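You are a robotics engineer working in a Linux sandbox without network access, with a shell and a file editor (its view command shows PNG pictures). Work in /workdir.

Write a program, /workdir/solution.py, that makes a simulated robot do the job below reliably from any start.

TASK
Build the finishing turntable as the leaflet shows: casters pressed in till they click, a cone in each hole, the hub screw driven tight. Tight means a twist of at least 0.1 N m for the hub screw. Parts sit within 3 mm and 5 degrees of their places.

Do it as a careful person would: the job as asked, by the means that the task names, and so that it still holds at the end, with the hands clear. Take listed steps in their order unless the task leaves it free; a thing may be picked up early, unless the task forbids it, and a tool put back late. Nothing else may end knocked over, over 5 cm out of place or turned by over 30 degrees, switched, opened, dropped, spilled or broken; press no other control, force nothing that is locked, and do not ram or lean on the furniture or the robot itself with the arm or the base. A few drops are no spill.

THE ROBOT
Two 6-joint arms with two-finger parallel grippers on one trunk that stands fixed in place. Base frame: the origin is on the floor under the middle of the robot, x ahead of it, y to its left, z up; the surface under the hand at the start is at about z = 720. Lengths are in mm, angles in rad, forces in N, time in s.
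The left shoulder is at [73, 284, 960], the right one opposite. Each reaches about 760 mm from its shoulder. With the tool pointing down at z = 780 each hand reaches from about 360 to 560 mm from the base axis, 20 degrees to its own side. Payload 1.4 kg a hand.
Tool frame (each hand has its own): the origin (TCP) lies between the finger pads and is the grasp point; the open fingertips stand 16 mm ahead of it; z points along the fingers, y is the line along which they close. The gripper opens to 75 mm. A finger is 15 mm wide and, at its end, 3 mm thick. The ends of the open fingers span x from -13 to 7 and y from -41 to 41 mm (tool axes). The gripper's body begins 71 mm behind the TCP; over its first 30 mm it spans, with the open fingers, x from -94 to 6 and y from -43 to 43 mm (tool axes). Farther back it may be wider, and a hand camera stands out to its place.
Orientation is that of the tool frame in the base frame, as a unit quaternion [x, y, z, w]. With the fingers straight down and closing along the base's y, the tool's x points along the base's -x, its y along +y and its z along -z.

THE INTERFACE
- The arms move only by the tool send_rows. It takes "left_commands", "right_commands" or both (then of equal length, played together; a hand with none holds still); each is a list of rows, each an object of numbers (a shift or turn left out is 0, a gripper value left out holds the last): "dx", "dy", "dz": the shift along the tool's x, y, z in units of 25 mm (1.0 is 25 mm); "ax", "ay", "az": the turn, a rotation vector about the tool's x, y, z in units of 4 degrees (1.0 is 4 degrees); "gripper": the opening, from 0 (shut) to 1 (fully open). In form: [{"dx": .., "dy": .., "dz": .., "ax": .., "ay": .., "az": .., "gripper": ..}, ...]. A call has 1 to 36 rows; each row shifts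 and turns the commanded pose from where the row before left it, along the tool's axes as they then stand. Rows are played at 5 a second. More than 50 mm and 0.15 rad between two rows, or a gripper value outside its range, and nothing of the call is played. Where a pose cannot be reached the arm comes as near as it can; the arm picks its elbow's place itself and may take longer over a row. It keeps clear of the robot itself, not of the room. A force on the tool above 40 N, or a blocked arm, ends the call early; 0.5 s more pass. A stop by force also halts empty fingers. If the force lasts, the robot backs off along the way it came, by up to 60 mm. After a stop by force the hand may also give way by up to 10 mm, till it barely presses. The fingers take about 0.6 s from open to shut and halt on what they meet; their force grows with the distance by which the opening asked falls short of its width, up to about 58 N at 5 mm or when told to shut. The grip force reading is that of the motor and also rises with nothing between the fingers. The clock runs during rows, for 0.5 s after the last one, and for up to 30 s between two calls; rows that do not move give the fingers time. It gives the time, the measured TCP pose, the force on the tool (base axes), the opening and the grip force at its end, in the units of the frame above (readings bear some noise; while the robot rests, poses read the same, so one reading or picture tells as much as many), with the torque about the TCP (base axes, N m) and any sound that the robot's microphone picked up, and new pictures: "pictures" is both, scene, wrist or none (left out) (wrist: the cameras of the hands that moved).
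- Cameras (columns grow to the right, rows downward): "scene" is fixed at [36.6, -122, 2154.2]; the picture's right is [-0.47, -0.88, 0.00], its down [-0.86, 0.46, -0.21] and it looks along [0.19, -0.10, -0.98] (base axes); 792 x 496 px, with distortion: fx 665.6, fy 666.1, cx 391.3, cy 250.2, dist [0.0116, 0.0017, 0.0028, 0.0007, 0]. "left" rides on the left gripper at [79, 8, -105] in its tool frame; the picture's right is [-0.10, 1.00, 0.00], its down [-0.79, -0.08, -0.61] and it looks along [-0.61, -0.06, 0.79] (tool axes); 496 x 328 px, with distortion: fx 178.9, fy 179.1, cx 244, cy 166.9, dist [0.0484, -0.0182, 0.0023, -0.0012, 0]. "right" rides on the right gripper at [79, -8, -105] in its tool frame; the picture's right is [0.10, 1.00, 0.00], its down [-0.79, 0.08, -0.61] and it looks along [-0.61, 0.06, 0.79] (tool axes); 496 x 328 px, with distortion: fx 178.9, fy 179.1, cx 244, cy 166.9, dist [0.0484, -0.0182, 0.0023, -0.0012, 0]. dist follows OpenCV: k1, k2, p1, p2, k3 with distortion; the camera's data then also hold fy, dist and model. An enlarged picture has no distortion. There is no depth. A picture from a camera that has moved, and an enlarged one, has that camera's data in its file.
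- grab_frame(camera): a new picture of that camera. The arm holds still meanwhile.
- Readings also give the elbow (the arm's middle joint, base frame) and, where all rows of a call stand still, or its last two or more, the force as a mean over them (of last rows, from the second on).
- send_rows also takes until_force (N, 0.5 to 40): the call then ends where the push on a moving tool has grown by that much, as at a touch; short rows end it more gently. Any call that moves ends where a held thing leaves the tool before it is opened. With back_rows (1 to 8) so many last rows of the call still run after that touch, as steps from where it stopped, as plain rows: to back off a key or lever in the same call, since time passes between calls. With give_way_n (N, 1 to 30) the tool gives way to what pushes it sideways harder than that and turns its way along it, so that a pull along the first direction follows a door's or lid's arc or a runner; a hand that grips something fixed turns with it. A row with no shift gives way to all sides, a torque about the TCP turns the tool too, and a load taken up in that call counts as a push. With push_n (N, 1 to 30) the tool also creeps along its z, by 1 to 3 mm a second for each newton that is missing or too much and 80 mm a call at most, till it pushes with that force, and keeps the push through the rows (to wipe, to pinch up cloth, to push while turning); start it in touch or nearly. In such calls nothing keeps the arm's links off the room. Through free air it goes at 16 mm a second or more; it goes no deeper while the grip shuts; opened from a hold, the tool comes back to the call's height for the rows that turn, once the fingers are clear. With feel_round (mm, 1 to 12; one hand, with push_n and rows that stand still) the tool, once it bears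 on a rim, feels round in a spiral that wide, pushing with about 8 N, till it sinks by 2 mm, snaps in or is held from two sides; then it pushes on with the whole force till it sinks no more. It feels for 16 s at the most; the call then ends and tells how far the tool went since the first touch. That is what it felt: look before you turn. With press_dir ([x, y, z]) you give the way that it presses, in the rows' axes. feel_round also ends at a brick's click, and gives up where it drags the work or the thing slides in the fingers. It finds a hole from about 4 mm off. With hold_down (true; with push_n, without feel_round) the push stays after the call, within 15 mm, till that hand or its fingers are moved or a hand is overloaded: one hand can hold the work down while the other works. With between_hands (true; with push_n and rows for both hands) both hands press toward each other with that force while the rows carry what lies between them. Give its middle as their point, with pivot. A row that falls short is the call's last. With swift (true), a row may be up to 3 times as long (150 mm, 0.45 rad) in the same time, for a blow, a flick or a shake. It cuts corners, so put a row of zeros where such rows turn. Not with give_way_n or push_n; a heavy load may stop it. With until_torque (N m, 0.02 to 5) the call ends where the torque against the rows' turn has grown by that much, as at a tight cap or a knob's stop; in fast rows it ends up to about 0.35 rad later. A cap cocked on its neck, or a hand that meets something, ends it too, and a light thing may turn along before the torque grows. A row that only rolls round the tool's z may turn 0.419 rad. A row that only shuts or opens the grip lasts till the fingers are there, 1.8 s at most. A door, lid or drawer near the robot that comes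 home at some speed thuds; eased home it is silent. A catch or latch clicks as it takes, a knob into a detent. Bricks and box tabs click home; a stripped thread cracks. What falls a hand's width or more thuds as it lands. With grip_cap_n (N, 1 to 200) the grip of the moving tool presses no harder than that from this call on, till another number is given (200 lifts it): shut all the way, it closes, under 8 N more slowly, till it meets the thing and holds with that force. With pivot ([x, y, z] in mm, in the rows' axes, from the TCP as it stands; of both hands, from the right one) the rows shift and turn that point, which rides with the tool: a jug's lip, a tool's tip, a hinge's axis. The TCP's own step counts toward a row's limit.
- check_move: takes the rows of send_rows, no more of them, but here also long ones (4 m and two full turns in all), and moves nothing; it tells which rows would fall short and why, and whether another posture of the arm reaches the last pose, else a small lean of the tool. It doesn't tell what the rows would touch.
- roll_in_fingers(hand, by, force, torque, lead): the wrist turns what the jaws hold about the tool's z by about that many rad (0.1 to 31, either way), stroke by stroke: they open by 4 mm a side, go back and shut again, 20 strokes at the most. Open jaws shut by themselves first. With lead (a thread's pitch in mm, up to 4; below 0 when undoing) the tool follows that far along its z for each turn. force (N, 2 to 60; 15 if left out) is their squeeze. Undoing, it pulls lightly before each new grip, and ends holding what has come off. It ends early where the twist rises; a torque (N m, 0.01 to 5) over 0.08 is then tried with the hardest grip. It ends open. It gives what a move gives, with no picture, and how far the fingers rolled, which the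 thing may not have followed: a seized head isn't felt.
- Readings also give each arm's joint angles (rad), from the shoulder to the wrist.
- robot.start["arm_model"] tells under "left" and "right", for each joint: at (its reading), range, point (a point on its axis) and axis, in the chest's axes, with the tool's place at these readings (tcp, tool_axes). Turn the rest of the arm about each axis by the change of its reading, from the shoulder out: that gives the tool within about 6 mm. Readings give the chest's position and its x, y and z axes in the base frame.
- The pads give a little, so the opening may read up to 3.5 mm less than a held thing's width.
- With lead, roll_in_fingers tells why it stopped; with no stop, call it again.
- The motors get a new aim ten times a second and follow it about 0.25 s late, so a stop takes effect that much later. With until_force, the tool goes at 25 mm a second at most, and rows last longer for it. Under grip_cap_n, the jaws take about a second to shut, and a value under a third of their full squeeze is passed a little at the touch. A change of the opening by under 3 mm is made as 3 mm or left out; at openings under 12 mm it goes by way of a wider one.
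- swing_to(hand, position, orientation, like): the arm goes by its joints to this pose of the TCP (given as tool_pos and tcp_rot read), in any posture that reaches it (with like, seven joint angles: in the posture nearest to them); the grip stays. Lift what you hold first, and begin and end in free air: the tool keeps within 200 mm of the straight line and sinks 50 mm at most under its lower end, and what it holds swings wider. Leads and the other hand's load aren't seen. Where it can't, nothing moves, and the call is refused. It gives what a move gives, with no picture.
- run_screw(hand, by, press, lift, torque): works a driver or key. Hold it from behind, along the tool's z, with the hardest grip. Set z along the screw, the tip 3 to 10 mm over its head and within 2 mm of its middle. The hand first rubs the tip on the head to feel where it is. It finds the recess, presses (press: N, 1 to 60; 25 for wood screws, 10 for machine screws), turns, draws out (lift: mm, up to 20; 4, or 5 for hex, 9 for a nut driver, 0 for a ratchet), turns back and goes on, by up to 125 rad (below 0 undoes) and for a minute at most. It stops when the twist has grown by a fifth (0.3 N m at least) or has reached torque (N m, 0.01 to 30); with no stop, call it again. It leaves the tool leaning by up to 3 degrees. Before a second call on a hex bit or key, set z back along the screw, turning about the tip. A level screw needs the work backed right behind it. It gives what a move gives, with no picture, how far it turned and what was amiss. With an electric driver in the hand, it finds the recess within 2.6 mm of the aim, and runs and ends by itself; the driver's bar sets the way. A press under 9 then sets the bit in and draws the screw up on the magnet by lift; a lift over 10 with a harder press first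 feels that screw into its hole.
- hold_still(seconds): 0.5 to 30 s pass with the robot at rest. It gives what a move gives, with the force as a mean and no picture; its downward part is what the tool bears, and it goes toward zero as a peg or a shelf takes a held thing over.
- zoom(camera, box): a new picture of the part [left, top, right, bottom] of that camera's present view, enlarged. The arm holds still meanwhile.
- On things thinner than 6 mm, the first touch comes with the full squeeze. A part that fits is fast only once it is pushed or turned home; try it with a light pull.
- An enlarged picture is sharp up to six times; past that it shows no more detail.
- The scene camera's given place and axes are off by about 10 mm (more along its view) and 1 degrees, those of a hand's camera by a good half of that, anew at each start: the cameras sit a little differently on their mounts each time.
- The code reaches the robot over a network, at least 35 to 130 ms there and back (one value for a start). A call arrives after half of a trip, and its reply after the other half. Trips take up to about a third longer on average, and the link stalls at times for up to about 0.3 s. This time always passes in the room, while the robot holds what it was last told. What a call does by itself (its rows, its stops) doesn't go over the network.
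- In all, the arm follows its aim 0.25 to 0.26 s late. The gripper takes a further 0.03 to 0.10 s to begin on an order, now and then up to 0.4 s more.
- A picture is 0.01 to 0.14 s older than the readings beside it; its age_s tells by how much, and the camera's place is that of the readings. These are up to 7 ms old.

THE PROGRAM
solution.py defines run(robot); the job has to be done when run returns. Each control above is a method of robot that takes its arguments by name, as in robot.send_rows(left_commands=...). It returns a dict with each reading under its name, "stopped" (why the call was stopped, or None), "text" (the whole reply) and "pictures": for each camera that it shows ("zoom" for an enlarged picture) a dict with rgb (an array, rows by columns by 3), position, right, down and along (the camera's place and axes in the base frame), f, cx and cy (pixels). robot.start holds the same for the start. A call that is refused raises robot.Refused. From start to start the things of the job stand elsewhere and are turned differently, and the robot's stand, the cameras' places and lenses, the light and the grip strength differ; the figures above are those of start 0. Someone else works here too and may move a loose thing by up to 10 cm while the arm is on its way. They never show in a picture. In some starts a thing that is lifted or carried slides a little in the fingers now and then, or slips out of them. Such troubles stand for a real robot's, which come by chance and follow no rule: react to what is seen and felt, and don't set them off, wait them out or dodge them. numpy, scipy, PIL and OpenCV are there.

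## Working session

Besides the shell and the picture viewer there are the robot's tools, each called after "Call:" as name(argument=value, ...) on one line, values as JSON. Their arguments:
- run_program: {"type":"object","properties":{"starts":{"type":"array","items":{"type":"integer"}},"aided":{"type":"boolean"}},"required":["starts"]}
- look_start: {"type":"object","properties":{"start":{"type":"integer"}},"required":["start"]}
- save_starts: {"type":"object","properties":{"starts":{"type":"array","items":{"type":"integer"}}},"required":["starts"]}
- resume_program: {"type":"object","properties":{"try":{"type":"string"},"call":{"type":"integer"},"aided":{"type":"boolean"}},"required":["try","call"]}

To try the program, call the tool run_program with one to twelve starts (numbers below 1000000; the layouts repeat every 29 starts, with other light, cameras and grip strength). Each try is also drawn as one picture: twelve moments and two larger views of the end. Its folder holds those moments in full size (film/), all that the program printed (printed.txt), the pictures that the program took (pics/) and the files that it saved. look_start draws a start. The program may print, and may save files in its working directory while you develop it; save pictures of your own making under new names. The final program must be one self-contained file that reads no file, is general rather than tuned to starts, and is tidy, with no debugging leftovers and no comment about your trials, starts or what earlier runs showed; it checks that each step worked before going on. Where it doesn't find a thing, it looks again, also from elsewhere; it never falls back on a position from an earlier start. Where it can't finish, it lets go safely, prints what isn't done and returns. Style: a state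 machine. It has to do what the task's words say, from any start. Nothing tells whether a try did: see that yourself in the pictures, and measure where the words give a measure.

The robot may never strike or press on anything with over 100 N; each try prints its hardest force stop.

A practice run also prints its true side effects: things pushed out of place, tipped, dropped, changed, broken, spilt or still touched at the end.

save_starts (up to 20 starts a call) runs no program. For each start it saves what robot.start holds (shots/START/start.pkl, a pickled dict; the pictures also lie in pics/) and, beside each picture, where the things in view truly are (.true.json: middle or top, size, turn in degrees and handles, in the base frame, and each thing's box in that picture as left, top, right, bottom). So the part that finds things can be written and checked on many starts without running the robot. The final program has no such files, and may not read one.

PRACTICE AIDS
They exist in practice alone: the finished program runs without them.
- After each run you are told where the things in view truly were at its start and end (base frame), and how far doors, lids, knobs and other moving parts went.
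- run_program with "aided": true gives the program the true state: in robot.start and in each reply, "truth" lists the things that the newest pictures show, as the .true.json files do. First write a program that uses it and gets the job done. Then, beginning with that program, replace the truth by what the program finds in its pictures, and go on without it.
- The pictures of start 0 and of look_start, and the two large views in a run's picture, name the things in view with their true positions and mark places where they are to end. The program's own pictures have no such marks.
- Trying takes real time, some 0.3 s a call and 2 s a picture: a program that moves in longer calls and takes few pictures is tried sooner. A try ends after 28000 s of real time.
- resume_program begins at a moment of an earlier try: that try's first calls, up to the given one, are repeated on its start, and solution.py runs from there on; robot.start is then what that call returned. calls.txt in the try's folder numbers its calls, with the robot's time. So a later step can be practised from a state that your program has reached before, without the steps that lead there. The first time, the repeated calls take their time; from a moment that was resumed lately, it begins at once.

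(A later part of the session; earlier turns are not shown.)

View /workdir/view/a.png

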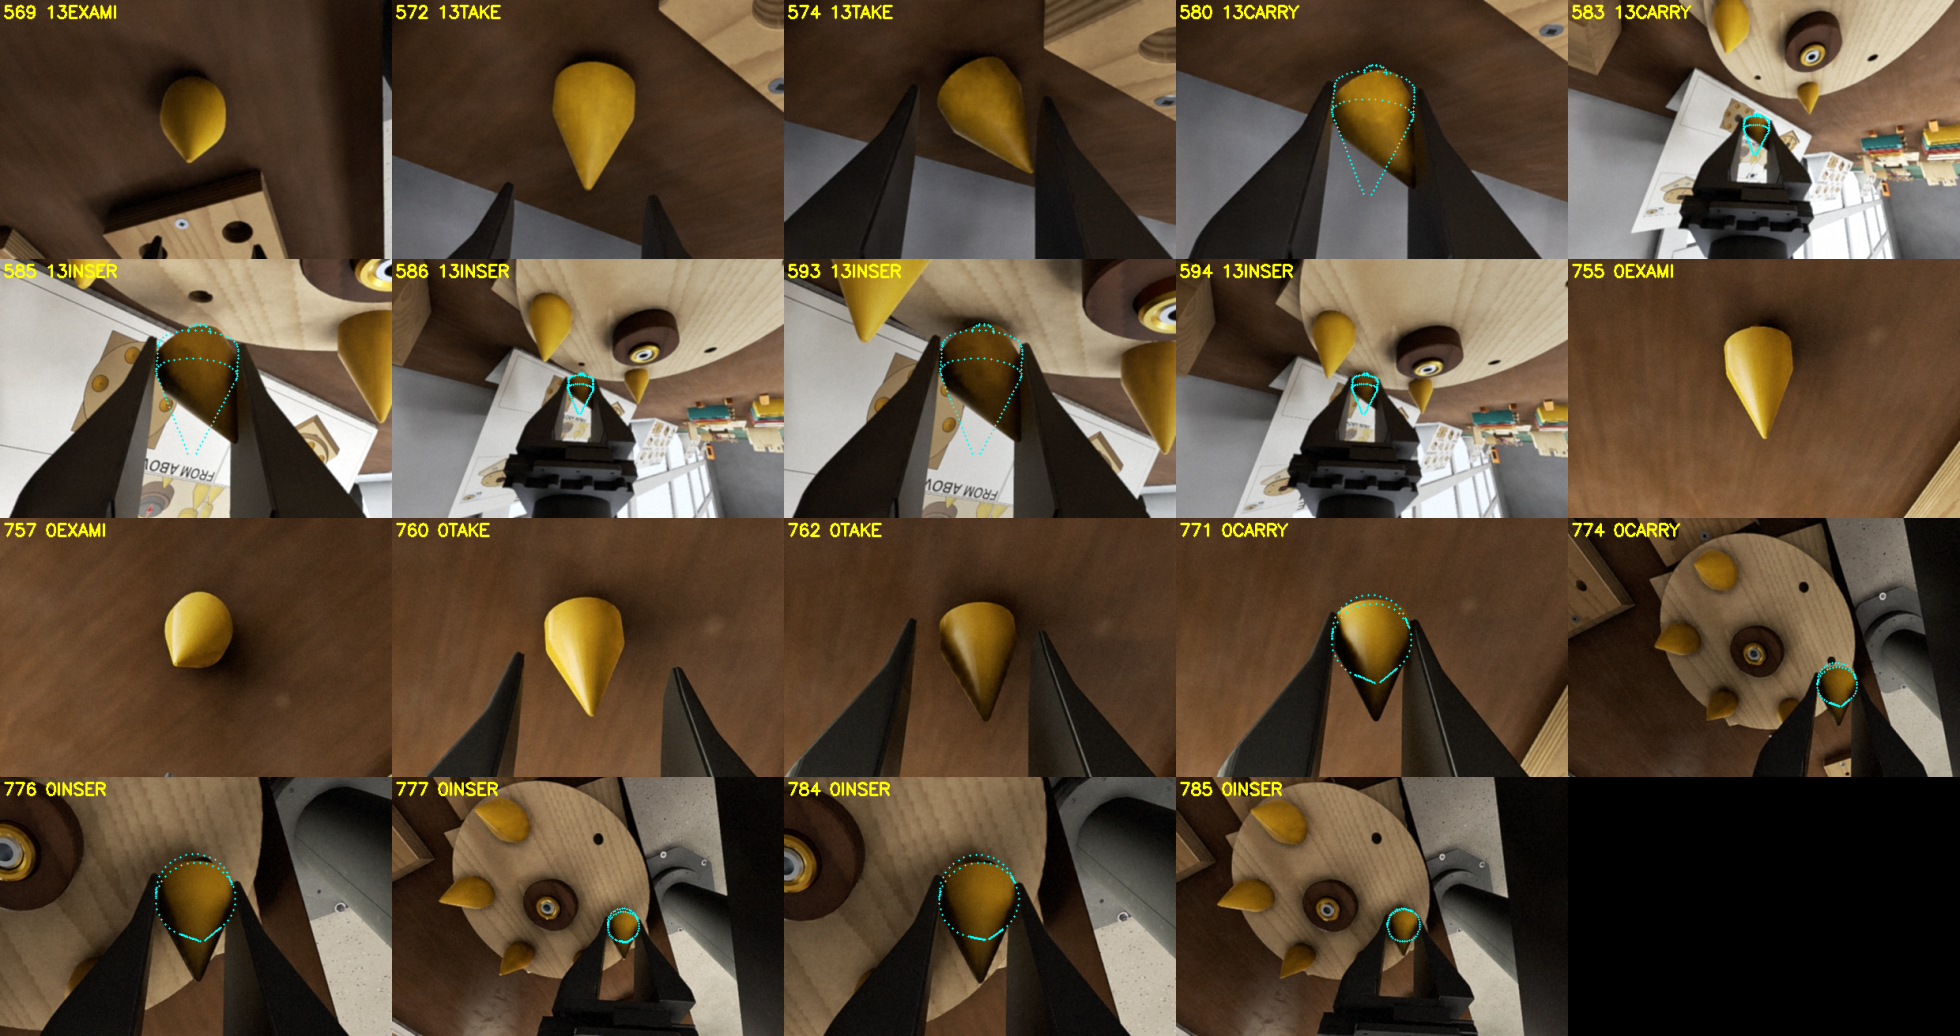

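```bash
cd /workdir && ls && wc src/*.py && cat src/a_geometry.py src/c_view.py src/d_shapes.py
```

```text
an1.py
an2.py
bak
batch
build.py
calls29.pkl
data.py
dev
devtools.py
edit.py
exp
kin.py
l.py
lag.npy
lint.py
mock.log
mock.py
mont.py
o.sh
p1.py
p2.py
p3.py
p4.py
pics
runs
s.py
shots
show.py
snap.py
solution.py
src
start0
t1.py
t10.py
t11.py
t12.py
t13.py
t14.py
t15.py
t16.py
t17.py
t18.py
t19.py
t2.py
t20.py
t21.py
t22.py
t23.py
t24.py
t25.py
t26.py
t27.py
t28.py
t29.py
t3.py
t30.py
t31.py
t32.py
t33.py
t34.py
t35.py
t4.py
t5.py
t6.py
t7.py
t7b.py
t8.py
t9.py
truths.pkl
v.py
view
w.py
   160    719   5309 src/a_geometry.py
   262   1664  13141 src/c_view.py
   288   2054  15941 src/d_shapes.py
   162    948   8335 src/e_calibration.py
   161   1158   9231 src/f_plates.py
   219   1200  10548 src/g_arm.py
   211   1160  10436 src/h_scene.py
   180   1320  10833 src/i_parts.py
   143    958   7995 src/j_pilot.py
   207   1312  10937 src/k_hand.py
   212   1216  11454 src/l_cell.py
   107    732   6046 src/m_plan.py
   552   2642  26036 src/n_job.py
  2864  17083 146242 total
import copy
from collections import Counter, namedtuple
from enum import Enum, auto
from itertools import islice

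import cv2
import numpy as np
from scipy.spatial.transform import Rotation

cv2.setNumThreads(1)


# ---------------------------------------------------------------- poses (4 x 4, mm)

def turn(axis, angle):
    """Pose(s) turned about axis 0, 1 or 2."""
    angle = np.asarray(angle, float)
    T = np.tile(np.eye(4), angle.shape + (1, 1))
    i, j = (axis + 1) % 3, (axis + 2) % 3
    T[..., i, i] = T[..., j, j] = np.cos(angle)
    T[..., j, i] = np.sin(angle)
    T[..., i, j] = -T[..., j, i]
    return T


def shift(x=0.0, y=0.0, z=0.0):
    """Pose(s) shifted by x, y, z."""
    p = np.stack(np.broadcast_arrays(x, y, z), -1).astype(float)
    T = np.tile(np.eye(4), p.shape[:-1] + (1, 1))
    T[..., :3, 3] = p
    return T


def inverse(T):
    U = np.array(T)
    U[..., :3, :3] = np.swapaxes(T[..., :3, :3], -1, -2)
    U[..., :3, 3] = -(U[..., :3, :3] @ T[..., :3, 3:])[..., 0]
    return U


def carry(T, points):
    """Points (n x 3) taken through pose(s) T."""
    return points @ np.swapaxes(T[..., :3, :3], -1, -2) + T[..., None, :3, 3]


def place(T):
    return T[..., :3, 3]


def placed(T, position):
    U = np.array(T)
    U[..., :3, 3] = position
    return U


def raised(T, height):
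    return shift(z=height) @ T


def nudged(T, step):
    """T turned about its own origin by step[:3] and shifted by step[3:], in the outer axes."""
    U = np.array(T)
    U[:3, :3] = cv2.Rodrigues(np.array(step[:3], float))[0] @ T[:3, :3]
    U[:3, 3] += step[3:]
    return U


def step_between(A, B):
    """The step for which nudged(A, step) is B."""
    return np.r_[Rotation.from_matrix(B[:3, :3] @ A[:3, :3].T).as_rotvec(), place(B) - place(A)]


def length(v):
    return np.linalg.norm(v, axis=-1)


def unit(v):
    return v / np.maximum(length(v), 1e-9)[..., None]


def ring(radius, z, count, centre=(0.0, 0.0)):
    a = np.arange(count) * 2 * np.pi / count
    return np.c_[centre[0] + radius * np.cos(a), centre[1] + radius * np.sin(a), np.full(count, float(z))]


def grid(*axes):
    """All combinations of the values along the axes, one to a row."""
    return np.stack(np.meshgrid(*axes, indexing="ij"), -1).reshape(-1, len(axes))


def tilt_of(T):
    """Angle (degrees) between the pose's z and the vertical."""
    return np.degrees(np.arccos(np.clip(T[..., 2, 2], -1, 1)))


def leaning(position, heading, tilt):
    """Pose whose z leans by tilt toward the compass heading (degrees); its y stays level."""
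    return placed(turn(2, np.radians(heading)) @ turn(1, np.radians(tilt)), position)


FINGERS_DOWN = np.diag([-1.0, 1.0, -1.0, 1.0])


def hand_pose(position, yaw, pitch):
    """Tool pose whose fingers point down and, by pitch, toward the heading yaw (degrees)."""
    return leaning(position, yaw, -np.asarray(pitch)) @ FINGERS_DOWN


# ---------------------------------------------------------------- arm kinematics

SIDES = {"left": 1.0, "right": -1.0}
SHOULDER_OUT, UPPER_ARM, FOREARM, WRIST = 20.0, 264.0, (245.0, 60.0), 74.0
WRIST_TO_TCP = np.array([44.0, 0.0, 166.25])
JOINT_LOW = np.array([-2.583, -1.535, 0.50, -1.535, 0.035, -2.059])
JOINT_HIGH = np.array([3.019, 2.059, 3.054, 1.535, 3.106, 2.059])


def shoulder(side):
    return np.array([60.0, 300.0 * side, 960.0])


def joint_frames(side, q):
    """For joint angles (... x 6): a point on each joint's axis, the axes, and the tool pose."""
    q = np.asarray(q, float)
    links = ((shift(*shoulder(side)), 2, -side, 0.0), (shift(SHOULDER_OUT), 1, 1.0, 0.0),
             (shift(z=UPPER_ARM), 1, 1.0, np.pi / 2), (shift(FOREARM[0], 0, FOREARM[1]), 1, 1.0, np.pi / 2),
             (shift(z=-WRIST), 0, side, np.pi / 2), (np.eye(4), 2, side, 0.0))
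    T, points, axes = np.eye(4), [], []
    for k, (link, axis, sense, zero) in enumerate(links):
        T = T @ link @ turn(axis, sense * (q[..., k] - zero))
        points.append(place(T))
        axes.append(sense * T[..., :3, axis])
    return np.stack(points, -2), np.stack(axes, -2), T @ FINGERS_DOWN @ shift(*WRIST_TO_TCP)


def forward(side, q):
    return joint_frames(side, q)[2]


def joints_for(side, T):
    """Elbow-up joint angles for tool pose(s) T; an arm too short for it comes out straight."""
    wrist = place(T) - T[..., :3, :3] @ WRIST_TO_TCP - shoulder(side)
    swing = np.arctan2(wrist[..., 1], wrist[..., 0])
    M = turn(2, -swing) @ T @ FINGERS_DOWN
    pitch = np.arctan2(M[..., 0, 2], M[..., 2, 2])
    out = length(wrist[..., :2]) - SHOULDER_OUT + WRIST * np.sin(pitch)
    up = wrist[..., 2] + WRIST * np.cos(pitch)
    fore = np.hypot(*FOREARM)
    cosine = np.clip((out ** 2 + up ** 2 - UPPER_ARM ** 2 - fore ** 2) / (2 * UPPER_ARM * fore), -1, 1)
    bend = np.arccos(cosine)
    lift = np.arctan2(out, up) - np.arctan2(fore * np.sin(bend), UPPER_ARM + fore * cosine)
    elbow = bend + np.arctan2(FOREARM[1], FOREARM[0])
    return np.stack([-side * swing, lift, elbow, pitch + np.pi - lift - elbow,
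                     np.pi / 2 - side * np.arcsin(np.clip(M[..., 1, 2], -1, 1)),
                     side * np.arctan2(M[..., 1, 0], M[..., 1, 1])], -1)


def joint_room(q):
    """How far (rad) the joints are from their nearest end."""
    return np.minimum(q - JOINT_LOW, JOINT_HIGH - q).min(-1)
# ---------------------------------------------------------------- pictures and edge fitting

YELLOW, STEEL, BLACK, DARK, GREEN, RED, BROWN, BARE, WOOD = range(9)


def ramp(value, none, full):
    return np.clip((value - none) / (full - none), 0, 1)


def picture_pose(picture):
    axes = np.array([picture["right"], picture["down"], picture["along"]], float).T
    T = placed(np.eye(4), picture["position"])
    T[:3, :3] = Rotation.from_matrix(axes).as_matrix()
    return T


def sample(image, uv):
    """Bilinear samples of an image at pixel positions (... x 2)."""
    flat = np.asarray(uv, np.float32).reshape(-1, 2)
    count = len(flat)
    grid = np.zeros((-(-max(count, 1) // 1024) * 1024, 2), np.float32)
    grid[:count] = flat
    out = cv2.remap(image, grid.reshape(-1, 1024, 2), None, cv2.INTER_LINEAR, borderMode=cv2.BORDER_REPLICATE)
    return out.reshape((-1,) + image.shape[2:])[:count].reshape(np.shape(uv)[:-1] + image.shape[2:])


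class View:
    """One undistorted picture of a hand camera, with the arm's state when it was taken."""

    def __init__(self, picture, hand, q, play, opening):
        self.rgb = np.ascontiguousarray(picture["rgb"], np.uint8)
        self.focal, self.centre = float(picture["f"]), np.array([picture["cx"], picture["cy"]], float)
        self.size = np.array(self.rgb.shape[1::-1])
        self.hand, self.q, self.play, self.opening = hand, q, play, opening
        self.smooth = cv2.GaussianBlur(self.rgb.astype(np.float32), (0, 0), 0.7)
        self.clear = np.ones(self.rgb.shape[:2], np.uint8)
        self.pose = self.tool = None

    @property
    def eye(self):
        return place(self.pose)

    def project(self, points):
        local = (points - self.eye) @ self.pose[:3, :3]
        return local[..., :2] / np.maximum(local[..., 2:], 1.0) * self.focal + self.centre

    def scale(self, point):
        """Pixels per mm at a point."""
        return self.focal / np.maximum((point - self.eye) @ self.pose[:3, 2], 1.0)

    def rays(self, uv):
        flat = (np.asarray(uv, float) - self.centre) / self.focal
        return unit(np.concatenate([flat, np.ones_like(flat[..., :1])], -1) @ self.pose[:3, :3].T)

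    def at_height(self, uv, z):
        rays = self.rays(uv)
        return self.eye + rays * (z - self.eye[2]) / np.minimum(rays[..., 2:], -0.02)

    def open_at(self, uv, border=2):
        """Which pixel positions lie in the picture and are not hidden by the robot."""
        return ((uv > border) & (uv < self.size - 1 - border)).all(-1) & (self.clear[self.index(uv)] > 0)

    def index(self, uv):
        column, row = np.moveaxis(np.clip(uv + 0.5, 0, self.size - 1).astype(int), -1, 0)
        return row, column

    def paint(self, mask, hulls, value=1):
        """Fill the outlines of convex point sets into a mask."""
        for points in hulls:
            uv = np.clip(self.project(points), -5000, 5000)
            cv2.fillConvexPoly(mask, cv2.convexHull(np.round(uv * 8).astype(np.int32)), value, shift=3)
        return mask

    def colours(self, woods=()):
        """How far each pixel is of each colour of the kit. Woods are the outlines of wooden things,
        on which a grey must be purer to count."""
        red, green, blue = np.moveaxis(self.smooth, -1, 0)
        warmth = (red - blue) / (red + blue + 14)
        limit = np.full(warmth.shape, 0.15, np.float32)
        for hulls in woods:
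            inside = cv2.dilate(self.paint(self.blank(), hulls), np.ones((5, 5))) > 0
            if inside.sum() > 50:
                limit[inside] = np.clip(0.5 * np.median(warmth[inside]), 0.03, 0.15)
        grey = ramp(warmth - limit, 0.04, -0.04) * ramp((green - red) / (green + red + 14), 0.16, 0.10)
        brown = (warmth > 0.13) & (warmth < 0.62) & (green > 0.53 * red - 2) & (green < 0.88 * red)
        plain = brown & (warmth > 0.2) & (green < 0.8 * red)
        table = float(np.percentile(red[plain], 35)) if plain.sum() > 500 else 60.0
        richness = (green - blue) / (green + blue + 14)
        yellow = ramp(richness, 0.36, 0.52) * ramp(green / (red + 1) + 0.6 * np.maximum(richness - 0.5, 0), 0.52, 0.62)
        maps = {YELLOW: yellow * ramp(green / (red + 1), 1.2, 1.05),
                STEEL: grey * ramp(green / table, 0.6, 1.2),
                BLACK: grey * ramp(green / table, 2.4, 1.5) * ramp(green / table, 0.08, 0.2),
                DARK: ramp(red / table, 1.0, 0.5),
                GREEN: ramp((green - red) / (green + red + 14), 0.12, 0.25) * ramp((green - blue) / (green + blue + 14), 0.08, 0.18),
                RED: (red > 2.8 * np.maximum(green, blue)) & (red > 0.9 * table + 10),
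                BROWN: brown & ((warmth < 0.5) | (red < 2.0 * table)),
                BARE: brown & (warmth > 0.17) & (green < 0.84 * red) & (red < 2.0 * table),
                WOOD: (warmth > 0.04) & (warmth < 0.55) & (green > 0.62 * red) & (red > 1.7 * table)}
        return np.dstack([maps[key] for key in sorted(maps)]).astype(np.float32)

    def alone(self):
        """The same picture in its camera's own frame, with nothing masked."""
        other = copy.copy(self)
        other.pose, other.clear = np.eye(4), np.ones_like(self.clear)
        return other

    def from_frame(self, T):
        """The same picture with its camera placed in the axes of a pose."""
        other = copy.copy(self)
        other.pose = inverse(T) @ self.pose
        return other

    def without(self, hulls):
        """The same picture with these outlines masked."""
        other = copy.copy(self)
        other.clear = self.paint(self.clear.copy(), [hull for hull in hulls if self.scale(hull).max() < 50], 0)
        return other

    def without_yellow(self):
        other = copy.copy(self)
        other.clear = self.clear * cv2.erode((self.colours()[..., YELLOW] < 0.5).astype(np.uint8), np.ones((5, 5)))
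        return other

    def blank(self):
        return np.zeros(self.rgb.shape[:2], np.uint8)


class Edges:
    """Points on a shape's visible edges: place, tangent, outward direction, and whether
    the outside is brighter (+1), darker (-1) or either (0)."""

    def __init__(self, points, tangents, outward, contrast=0.0):
        self.points, self.tangents, self.outward = points, tangents, outward
        self.contrast = np.broadcast_to(np.asarray(contrast, float), len(points))

    def __getitem__(self, keep):
        return Edges(self.points[keep], self.tangents[keep], self.outward[keep], self.contrast[keep])

    def shifted(self, by):
        return Edges(self.points + by, self.tangents, self.outward, self.contrast)

    @staticmethod
    def join(parts):
        fields = ("points", "tangents", "outward", "contrast")
        return Edges(*(np.concatenate([getattr(part, name) for part in parts]) for name in fields))

    @staticmethod
    def circle(radius, z, count, centre=(0.0, 0.0), contrast=0.0):
        outward = ring(1.0, 0.0, count)
        return Edges(ring(radius, z, count, centre), outward[:, [1, 0, 2]] * [-1, 1, 0], outward, contrast)

    @staticmethod
    def line(a, b, outward, count, contrast=0.0):
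        a, b = np.array(a, float), np.array(b, float)
        points = a + (b - a) * ((np.arange(count) + 0.5) / count)[:, None]
        return Edges(points, np.tile(unit(b - a), (count, 1)), np.tile(np.array(outward, float), (count, 1)), contrast)

    @staticmethod
    def box(low, high, eye, outline_only=False):
        """The edges of a box that are seen from the eye."""
        corners, parts = np.array([low, high], float), []
        for along, a, b in grid(range(3), range(2), range(2)):
            i, j = (along + 1) % 3, (along + 2) % 3
            ends, outward = corners.copy(), np.zeros(3)
            ends[:, [i, j]], outward[[i, j]] = (corners[a, i], corners[b, j]), (2 * a - 1, 2 * b - 1)
            faces = (outward * (eye - ends[0]) > 0).sum()
            if faces == 1 or faces == 2 and not outline_only:
                parts.append(Edges.line(*ends, outward, int(length(ends[1] - ends[0]) / 5) + 1))
        return Edges.join(parts)

    def seen(self, view, T):
        """World points, their pixels and their outward normals in the picture."""
        world = carry(T, self.points)
        R = np.swapaxes(T[..., :3, :3], -1, -2)
        uv = view.project(world)
        along = unit(view.project(world + 0.1 * self.tangents @ R) - uv)
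        normal = along[..., ::-1] * [1, -1]
        side = ((view.project(world + 0.1 * self.outward @ R) - uv) * normal).sum(-1)
        return world, uv, normal * np.where(side < 0, -1, 1)[..., None]


def edge_strength(inner, outer, contrast):
    """How much two neighbouring colours differ, relative to their brightness."""
< truncated lines 432-532 >
...us
        self.turns = 6 if len(half) == 1 else 2
        if len(half) == 1:
            self.rim = ring(half[0], thickness, 40)
            self.outline = Edges.circle(half[0], thickness, 90, contrast=-1)
        else:
            self.rim = np.array([[a * half[0], b * half[1], thickness] for a, b in ((1, 1), (-1, 1), (-1, -1), (1, -1))])
            self.outline = Edges.join([Edges.line(a, b, unit((a + b) * [1, 1, 0]), 20, -1)
                                       for a, b in zip(self.rim, np.roll(self.rim, -1, 0))])
        self.all_edges = Edges.join([self.outline] + [Edges.circle(hole_radius, thickness, 16, hole, 1)
                                                      for hole in self.holes])
        self.extent, self.middle = length(self.rim).max() + 10, np.array([[0, 0, thickness / 2]])
        self.spheres = np.c_[ring(half[0] - thickness / 2, thickness / 2, 36), np.full(36, thickness / 2)]

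    def hole(self, index):
        return np.r_[self.holes[index], self.thickness]

    def turned_like(self, T, other):
        """Of the poses that look the same as T, the one nearest to the other."""
        poses = T @ turn(2, 2 * np.pi * np.arange(self.turns) / self.turns)
        return poses[(poses[:, :3, 0] @ other[:3, 0]).argmax()]

    def edges(self, view, T):
        return self.all_edges

    def hulls(self, T):
        pillars = [np.r_[ring(radius, self.thickness, 12, (x, y)), ring(radius, top, 12, (x, y))]
                   for x, y, radius, top in self.pillars]
        return [carry(T, points) for points in [np.r_[self.rim, self.rim * [1, 1, 0]]] + pillars]

    def emboss(self, ground, T):
        FINE.fill(ground, carry(T, self.rim), T[2, 3] + self.thickness)
        for hole in self.holes:
            FINE.fill(ground, carry(T, ring(self.hole_radius + 1.2, 0, 16, hole)), T[2, 3])
        for x, y, radius, top in self.pillars:
            FINE.fill(ground, carry(T, ring(radius - 1.2, 0, 16, (x, y))), T[2, 3] + top)

    def distance(self, points):
        if len(self.half) == 1:
            nearest = pillar_distance(points, 0, 0, self.half[0], 0, self.thickness)
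        else:
            nearest = box_distance(points, self.rim[2] * [1, 1, 0], self.rim[0])
        for x, y, radius, top in self.pillars:
            nearest = np.minimum(nearest, pillar_distance(points, x, y, radius, 0, top))
        return nearest


class Block(Plate):
    """A plate so thick that its sides show."""

    def edges(self, view, T):
        return Edges.box(self.rim[2] * [1, 1, 0], self.rim[0], carry(inverse(T), view.eye[None])[0], outline_only=True)


class Solid:
    """A turned part; its origin is the middle of its lower end.

    The profile is a closed outline of radius and height, anticlockwise. Rests are the tilts at
    which it lies still on a flat top. Metal shows its colour only where it mirrors the room above."""

    def __init__(self, name, profile, colour, rests, metal=False, bore=0.0):
        self.name, self.colour, self.rests, self.metal = name, colour, rests, metal
        self.profile = np.array(profile, float)
        self.radius, self.height = self.profile.max(0)
        self.extent = length(self.profile).max()
        self.middle = np.array([[0, 0, self.height / 2]])
        self.stretches = [(a, b) for a, b in zip(self.profile, np.roll(self.profile, -1, 0)) if a[0] + b[0] > 0]
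        corners = np.r_[self.profile, [[0, 0], [0, self.height]]]
        self.outer = cv2.convexHull(corners.astype(np.float32))[:, 0].astype(float)
        self.faces = unit((np.roll(self.outer, -1, 0) - self.outer)[:, ::-1] * [1, -1])
        self.hull = np.concatenate([ring(r, z, 16) for r, z in self.outer if r > 0] + [[[0, 0, self.height]]])
        self.section = cv2.fillPoly(np.zeros((int(self.height * 8) + 17, int(self.radius * 8) + 9), np.uint8),
                                    [np.round(self.profile * 8 + [0, 8]).astype(np.int32)], 1)
        self.section = cv2.erode(self.section, np.ones((3, 3), np.uint8))
        self.spheres = np.c_[self.hull[::2], np.zeros(len(self.hull[::2]))]
        self._spread_probes(bore)

    def _spread_probes(self, bore):
        """Points all over the surface, with normal, area and colour; a bore counts as a dark lid."""
        spacing = np.sqrt(self.radius * (self.radius + self.height)) / 5
        ends = [z for r, z in self.profile if r == bore]
        skins = [(a, b, self.colour) for a, b in self.stretches if max(a[0], b[0]) > bore]
        if bore:
            skins += [(np.array([0, min(ends)]), np.array([bore, min(ends)]), DARK),
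                      (np.array([bore, max(ends)]), np.array([0, max(ends)]), DARK)]
        probes = []
        for a, b, colour in skins:
            out, up = unit(b - a)[::-1] * [1, -1]
            count = int(np.ceil(length(b - a) / spacing))
            for r, z in a + (b - a) * ((np.arange(count) + 0.5) / count)[:, None]:
                around = max(int(2 * np.pi * r / spacing), 4)
                area = 2 * np.pi * r * length(b - a) / count / around
                probes.append(np.c_[ring(r, z, around), ring(out, up, around), np.tile([area, colour], (around, 1))])
        probes = np.concatenate(probes)
        self.points, self.normals, self.areas = probes[:, :3], probes[:, 3:6], probes[:, 6]
        self.colours = probes[:, 7].astype(int)
        self.skin = np.concatenate([self.points[self.colours != DARK]] + [ring(r, z, 16) for r, z in self.profile])
        self.bulk = (self.areas @ self.points / self.areas.sum())[None]
        directions = leaning(np.zeros(3), *grid(np.arange(0, 360, 15), np.arange(0, 181, 5)).T)[:, None, :3, 2]
        self.unhidden = ~self.hides(self.points + 0.3 * self.normals, directions).reshape(24, 37, -1)

    def hides(self, points, directions):
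        """Whether the part itself lies in the way from points on it along directions."""
        hidden = False
        for step in np.geomspace(0.6, 2 * self.extent, 22):
            way = points + step * directions
            row = np.clip(np.round(way[..., 2] * 8 + 8).astype(int), 0, self.section.shape[0] - 1)
            column = np.minimum(np.round(np.hypot(way[..., 0], way[..., 1]) * 8).astype(int), self.section.shape[1] - 1)
            hidden = hidden | (self.section[row, column] > 0)
        return hidden

    def areas_seen(self, eyes):
        """The probes' areas, or zero where the part hides them from the eyes (in its own axes)."""
        toward = unit(eyes - self.middle)
        heading, tilt = np.degrees([np.arctan2(toward[:, 1], toward[:, 0]), np.arccos(np.clip(toward[:, 2], -1, 1))])
        return self.areas * self.unhidden[np.rint(heading / 15).astype(int) % 24, np.rint(tilt / 5).astype(int)]

    def edges(self, view, T):
        eye = carry(inverse(T), view.eye[None])[0]
        parts = [Edges.circle(r, z, int(np.clip(3 * r, 12, 40))) for r, z in self.profile if r > 2]
        for a, b in self.stretches:
            out, up = unit(b - a)[::-1] * [1, -1]
            cosine = (a[0] - (eye[2] - a[1]) * up / max(out, 0.01)) / max(length(eye[:2]), 1e-6)
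            if out > 0.2 and length(b - a) > 1.5 and abs(cosine) < 1:
                for side in (-1, 1):
                    around = turn(2, np.arctan2(eye[1], eye[0]) + side * np.arccos(cosine))
                    start, end, normal = carry(around, np.array([(a[0], 0, a[1]), (b[0], 0, b[1]), (out, 0, up)]))
                    parts.append(Edges.line(start, end, normal, int(length(b - a) / 1.6) + 1))
        edges = Edges.join(parts)
        return edges[~self.hides(edges.points, unit(eye - edges.points))]

    def hulls(self, T):
        return [carry(T, self.hull)]

    def distance(self, points):
        flat = np.stack([length(points[..., :2]), points[..., 2]], -1)
        sides = self.faces[:, 0] > -0.5
        return (flat @ self.faces[sides].T - (self.faces * self.outer).sum(1)[sides]).max(-1)


class Rod(Solid):
    """A turned part that is told by its lengthwise edges alone."""

    def edges(self, view, T):
        edges = super().edges(view, T)
        return edges[abs(edges.tangents[:, 2]) > 0.9]


class Driver:
    """The electric driver; its origin is the tip of its bit, and its grip pads face along y."""

    name = "driver"
    BODY = np.array([[-20.0, -19.7, 114.0], [20.0, 19.7, 244.0]])
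    BAR = np.array([[-28.0, -4.0, 98.0], [20.0, 4.0, 106.0]])
    SHAFT_RADIUS, COLLAR, REST = 3.4, (14.0, 87.0), TABLE + 6
    APPROACH, DRAW = 75.0, 78.0
    extent, middle = 245.0, np.array([[0, 0, 120.0]])
    spheres = np.r_[grid([0], [0], np.arange(3.4, 87, 8), [SHAFT_RADIUS]), grid([0], [0], [110, 140, 170, 200, 225], [29])]

    def edges(self, view, T):
        eye = carry(inverse(T), view.eye[None])[0]
        body = Edges.box(*self.BODY, eye, outline_only=True)
        body.points[:, :2] *= 1 - 0.05 * abs(np.sin(2 * np.arctan2(eye[1], eye[0])))
        bar = Edges.box(self.BAR[0], self.BAR[1] * [-0.8, 1, 1], eye, outline_only=True)
        return Edges.join([body[body.points[:, 2] < 235], bar[bar.points[:, 0] < -16.1]])

    def emboss(self, ground, T):
        FINE.fill(ground, carry(T, ring(self.COLLAR[0], 0, 12)), T[2, 3] + self.BODY[1, 2])

    def hulls(self, T):
        collar = np.r_[ring(self.COLLAR[0], self.COLLAR[1], 12), ring(self.COLLAR[0], self.BODY[0, 2], 12)]
        shaft = np.r_[ring(self.SHAFT_RADIUS, 0, 8), ring(self.SHAFT_RADIUS, self.COLLAR[1], 8)]
        return [carry(T, points) for points in (grid(*self.BODY.T), grid(*self.BAR.T), collar, shaft)]

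    def distance(self, points):
        return np.minimum.reduce([box_distance(points, *self.BODY), box_distance(points, *self.BAR),
                                  pillar_distance(points, 0, 0, self.COLLAR[0], 0, self.BODY[0, 2])])


class Fingers:
    """The gripper in its tool frame. Each section of a finger is z, least x, greatest x, thickness."""

    TIP = 16.0
    SECTIONS = np.array([[16, -7.5, 5.5, 3], [-11, -26, 6.5, 7], [-35, -47, 7.5, 17], [-52, -94, 8, 23], [-71, -94, 9, 27]])
    BODY = np.array([[x, y, z] for x in (-97, 8) for y in (-66, 66) for z in (-71, -100)], float)
    INNER_EDGE = ((3.5, 16.0), (-5.8, 16.0), (-19.0, -1.5), (-29.0, -13.0))
    OUTER_EDGE = ((2.3, 14.0), (6.3, -10.0), (13.4, -28.0))

    def edges(self, view, T):
        parts = []
        for side in (-1, 1):
            face = side * view.opening / 2
            ridge = [(6.5, face + side * thickness, z) for thickness, z in self.OUTER_EDGE]
            parts += [Edges.line(a, b, (0, side, 0), 10) for a, b in zip(ridge, ridge[1:])]
            parts.append(Edges.line((5, face + 0.4 * side, self.TIP), (5, face + 1.8 * side, self.TIP), (1, 0, 1), 4))
            if view.opening / 2 > side * carry(inverse(T), view.eye[None])[0, 1] + 6:
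                inner = [(x, face, z) for x, z in self.INNER_EDGE]
                parts += [Edges.line(a, b, (0, -side, 0), 7) for a, b in zip(inner, inner[1:])]
        return Edges.join(parts)

    def spheres(self, opening):
        """The whole hand as rows of x, y, z and radius."""
        balls = []
        for z in (14.5, 10.5, 6.5, 2, -3, -8, -14, -21, -30, -42, -58):
            low, high, thickness = (np.interp(-z, -self.SECTIONS[:, 0], self.SECTIONS[:, k]) for k in (1, 2, 3))
            across = np.linspace(low + thickness / 2, high - thickness / 2, 4)
            balls.append(grid(across, np.array([-0.5, 0.5]) * (opening + thickness), [z], [thickness / 2]))
        return np.concatenate(balls + [grid([-82, -57, -32, -7], [-50, -25, 0, 25, 50], [-86], [16]),
                                       grid([-44], [0], [-120, -155, -190], [40]),
                                       grid([10, 35, 60], [0], [-125], [15]), [[86, 0, -114, 26]]])

    def hulls(self, T, opening, margin=1.0):
        pieces = [self.BODY]
        for side in (-1, 1):
            corners = [[[x, side * (opening / 2 + y), z + margin] for x in (low - margin, high + margin)
                        for y in (-margin, thickness + margin)] for z, low, high, thickness in self.SECTIONS]
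            pieces += [np.array(a + b) for a, b in zip(corners, corners[1:])]
        return [carry(T, piece) for piece in pieces]


class Balls:
    """Spheres given as rows of x, y, z and radius."""

    def __init__(self, spheres):
        self.spheres, self.middle = spheres, spheres[:, :3].mean(0)[None]
        self.extent = (length(spheres[:, :3] - self.middle) + spheres[:, 3]).max()

    def distance(self, points):
        return np.minimum.reduce([length(points - ball[:3]) - ball[3] for ball in self.spheres])


FINGERS, DRIVER = Fingers(), Driver()
BASE = Plate("base", (86, 86), 21, ring(64, 0, 6)[:, :2], 8.0, [(0, 0, 6, 67)])
PLATTER = Plate("platter", (92,), 12, ring(70, 0, 6)[:, :2], 4.0, [(0, 0, 22, 28)])
PLATTER_RIM = Plate("platter's rim", PLATTER.half, PLATTER.thickness, (), 0)
CASTER_TRAY = Plate("caster tray", (48, 78), 18, grid([-27, 27], [-54, 0, 54]), 8.7, [(0, y, 4.5, 19) for y in (-71, 71)])
CONE_TRAY = Plate("cone tray", (53, 88), 18, grid([-30, 30], [-60, 0, 60]), 4.7, [(0, y, 4.5, 19) for y in (-81, 81)])
HUB_TRAY = Plate("hub tray", (28, 85), 18, [(0, -60)], 3.5, [(0, 56, 5.5, 30), (0, -78, 4.5, 19), (0, 78, 4.5, 19)])
BLOCK = Block("driver block", (35, 52.5), 70, [(0, 0)], 4.5)

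CONE = Solid("cone", [(0, 0), (2.9, 0), (3.9, 1), (3.9, 8), (14, 8), (14, 17.8), (1, 45.6), (0, 46)], YELLOW, (0, 38, 115))
CASTER = Solid("caster", [(0, 0), (6.7, 0), (7.9, 1.2), (7.9, 10), (11, 10), (11, 19), (10, 20), (6.2, 20), (4.5, 22.4),
                          (2, 23.7), (0, 24)], STEEL, (0, 72), metal=True)
SLEEVE = Solid("sleeve", [(7.2, 0), (9, 0), (10, 1), (10, 45), (9, 46), (7.2, 46), (6.2, 45), (6.2, 1)],
               YELLOW, (0, 90), metal=True, bore=6.2)
WASHER = Solid("washer", [(3.3, 3.6), (10.2, 3.6), (10.2, 0.8), (11, 0), (17, 0), (17, 8), (16, 9), (4.1, 9), (3.3, 8.2)],
               BLACK, (0, 90, 180), bore=3.3)
SCREW = Solid("screw", [(0, 0), (2.9, 0), (2.9, 16), (5.4, 16), (5.4, 18.5), (4, 20), (0, 20)], STEEL, (81, 180), metal=True)
HEAD = Solid("screw head", [(0, 13), (2.9, 13), *SCREW.profile[2:]], STEEL, ())
BIT = Solid("bit", [(0, 0), (0.8, 0), (2.8, 8.5), (2.8, 24.5), (3.4, 25), (3.4, 86), (8.5, 86), (14.3, 94), (14.3, 113), (0, 113)], STEEL, ())
SHAFT = Rod("shaft", BIT.profile, STEEL, ())


def handled(shape, width, grips, stages, weight):
    """Tell how a part is handled: its width (mm) between the fingers, the heights on its axis at which they
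    take it, the tilts at which it may be set down on the table, and its weight (N)."""
    shape.width, shape.grips, shape.stages, shape.weight = width, grips, stages, weight


handled(CONE, 28, [15], (0, 40, 46, 115), 0.1)
handled(CASTER, 22, [17], (0, 72), 0.3)
handled(SLEEVE, 20, [36], (0, 90), 0.7)
handled(WASHER, 34, [6, 3], (0, 12, 90, 95, 180), 0.1)
handled(SCREW, 10.8, [17.5], (81,), 0.05)
handled(PLATTER, 44, [19.5], (0,), 2.0)
handled(DRIVER, 43, range(150, 200, 8), (), 4.3)
KIT = {CASTER: 6, SLEEVE: 1, CONE: 6, WASHER: 1, SCREW: 1}
```

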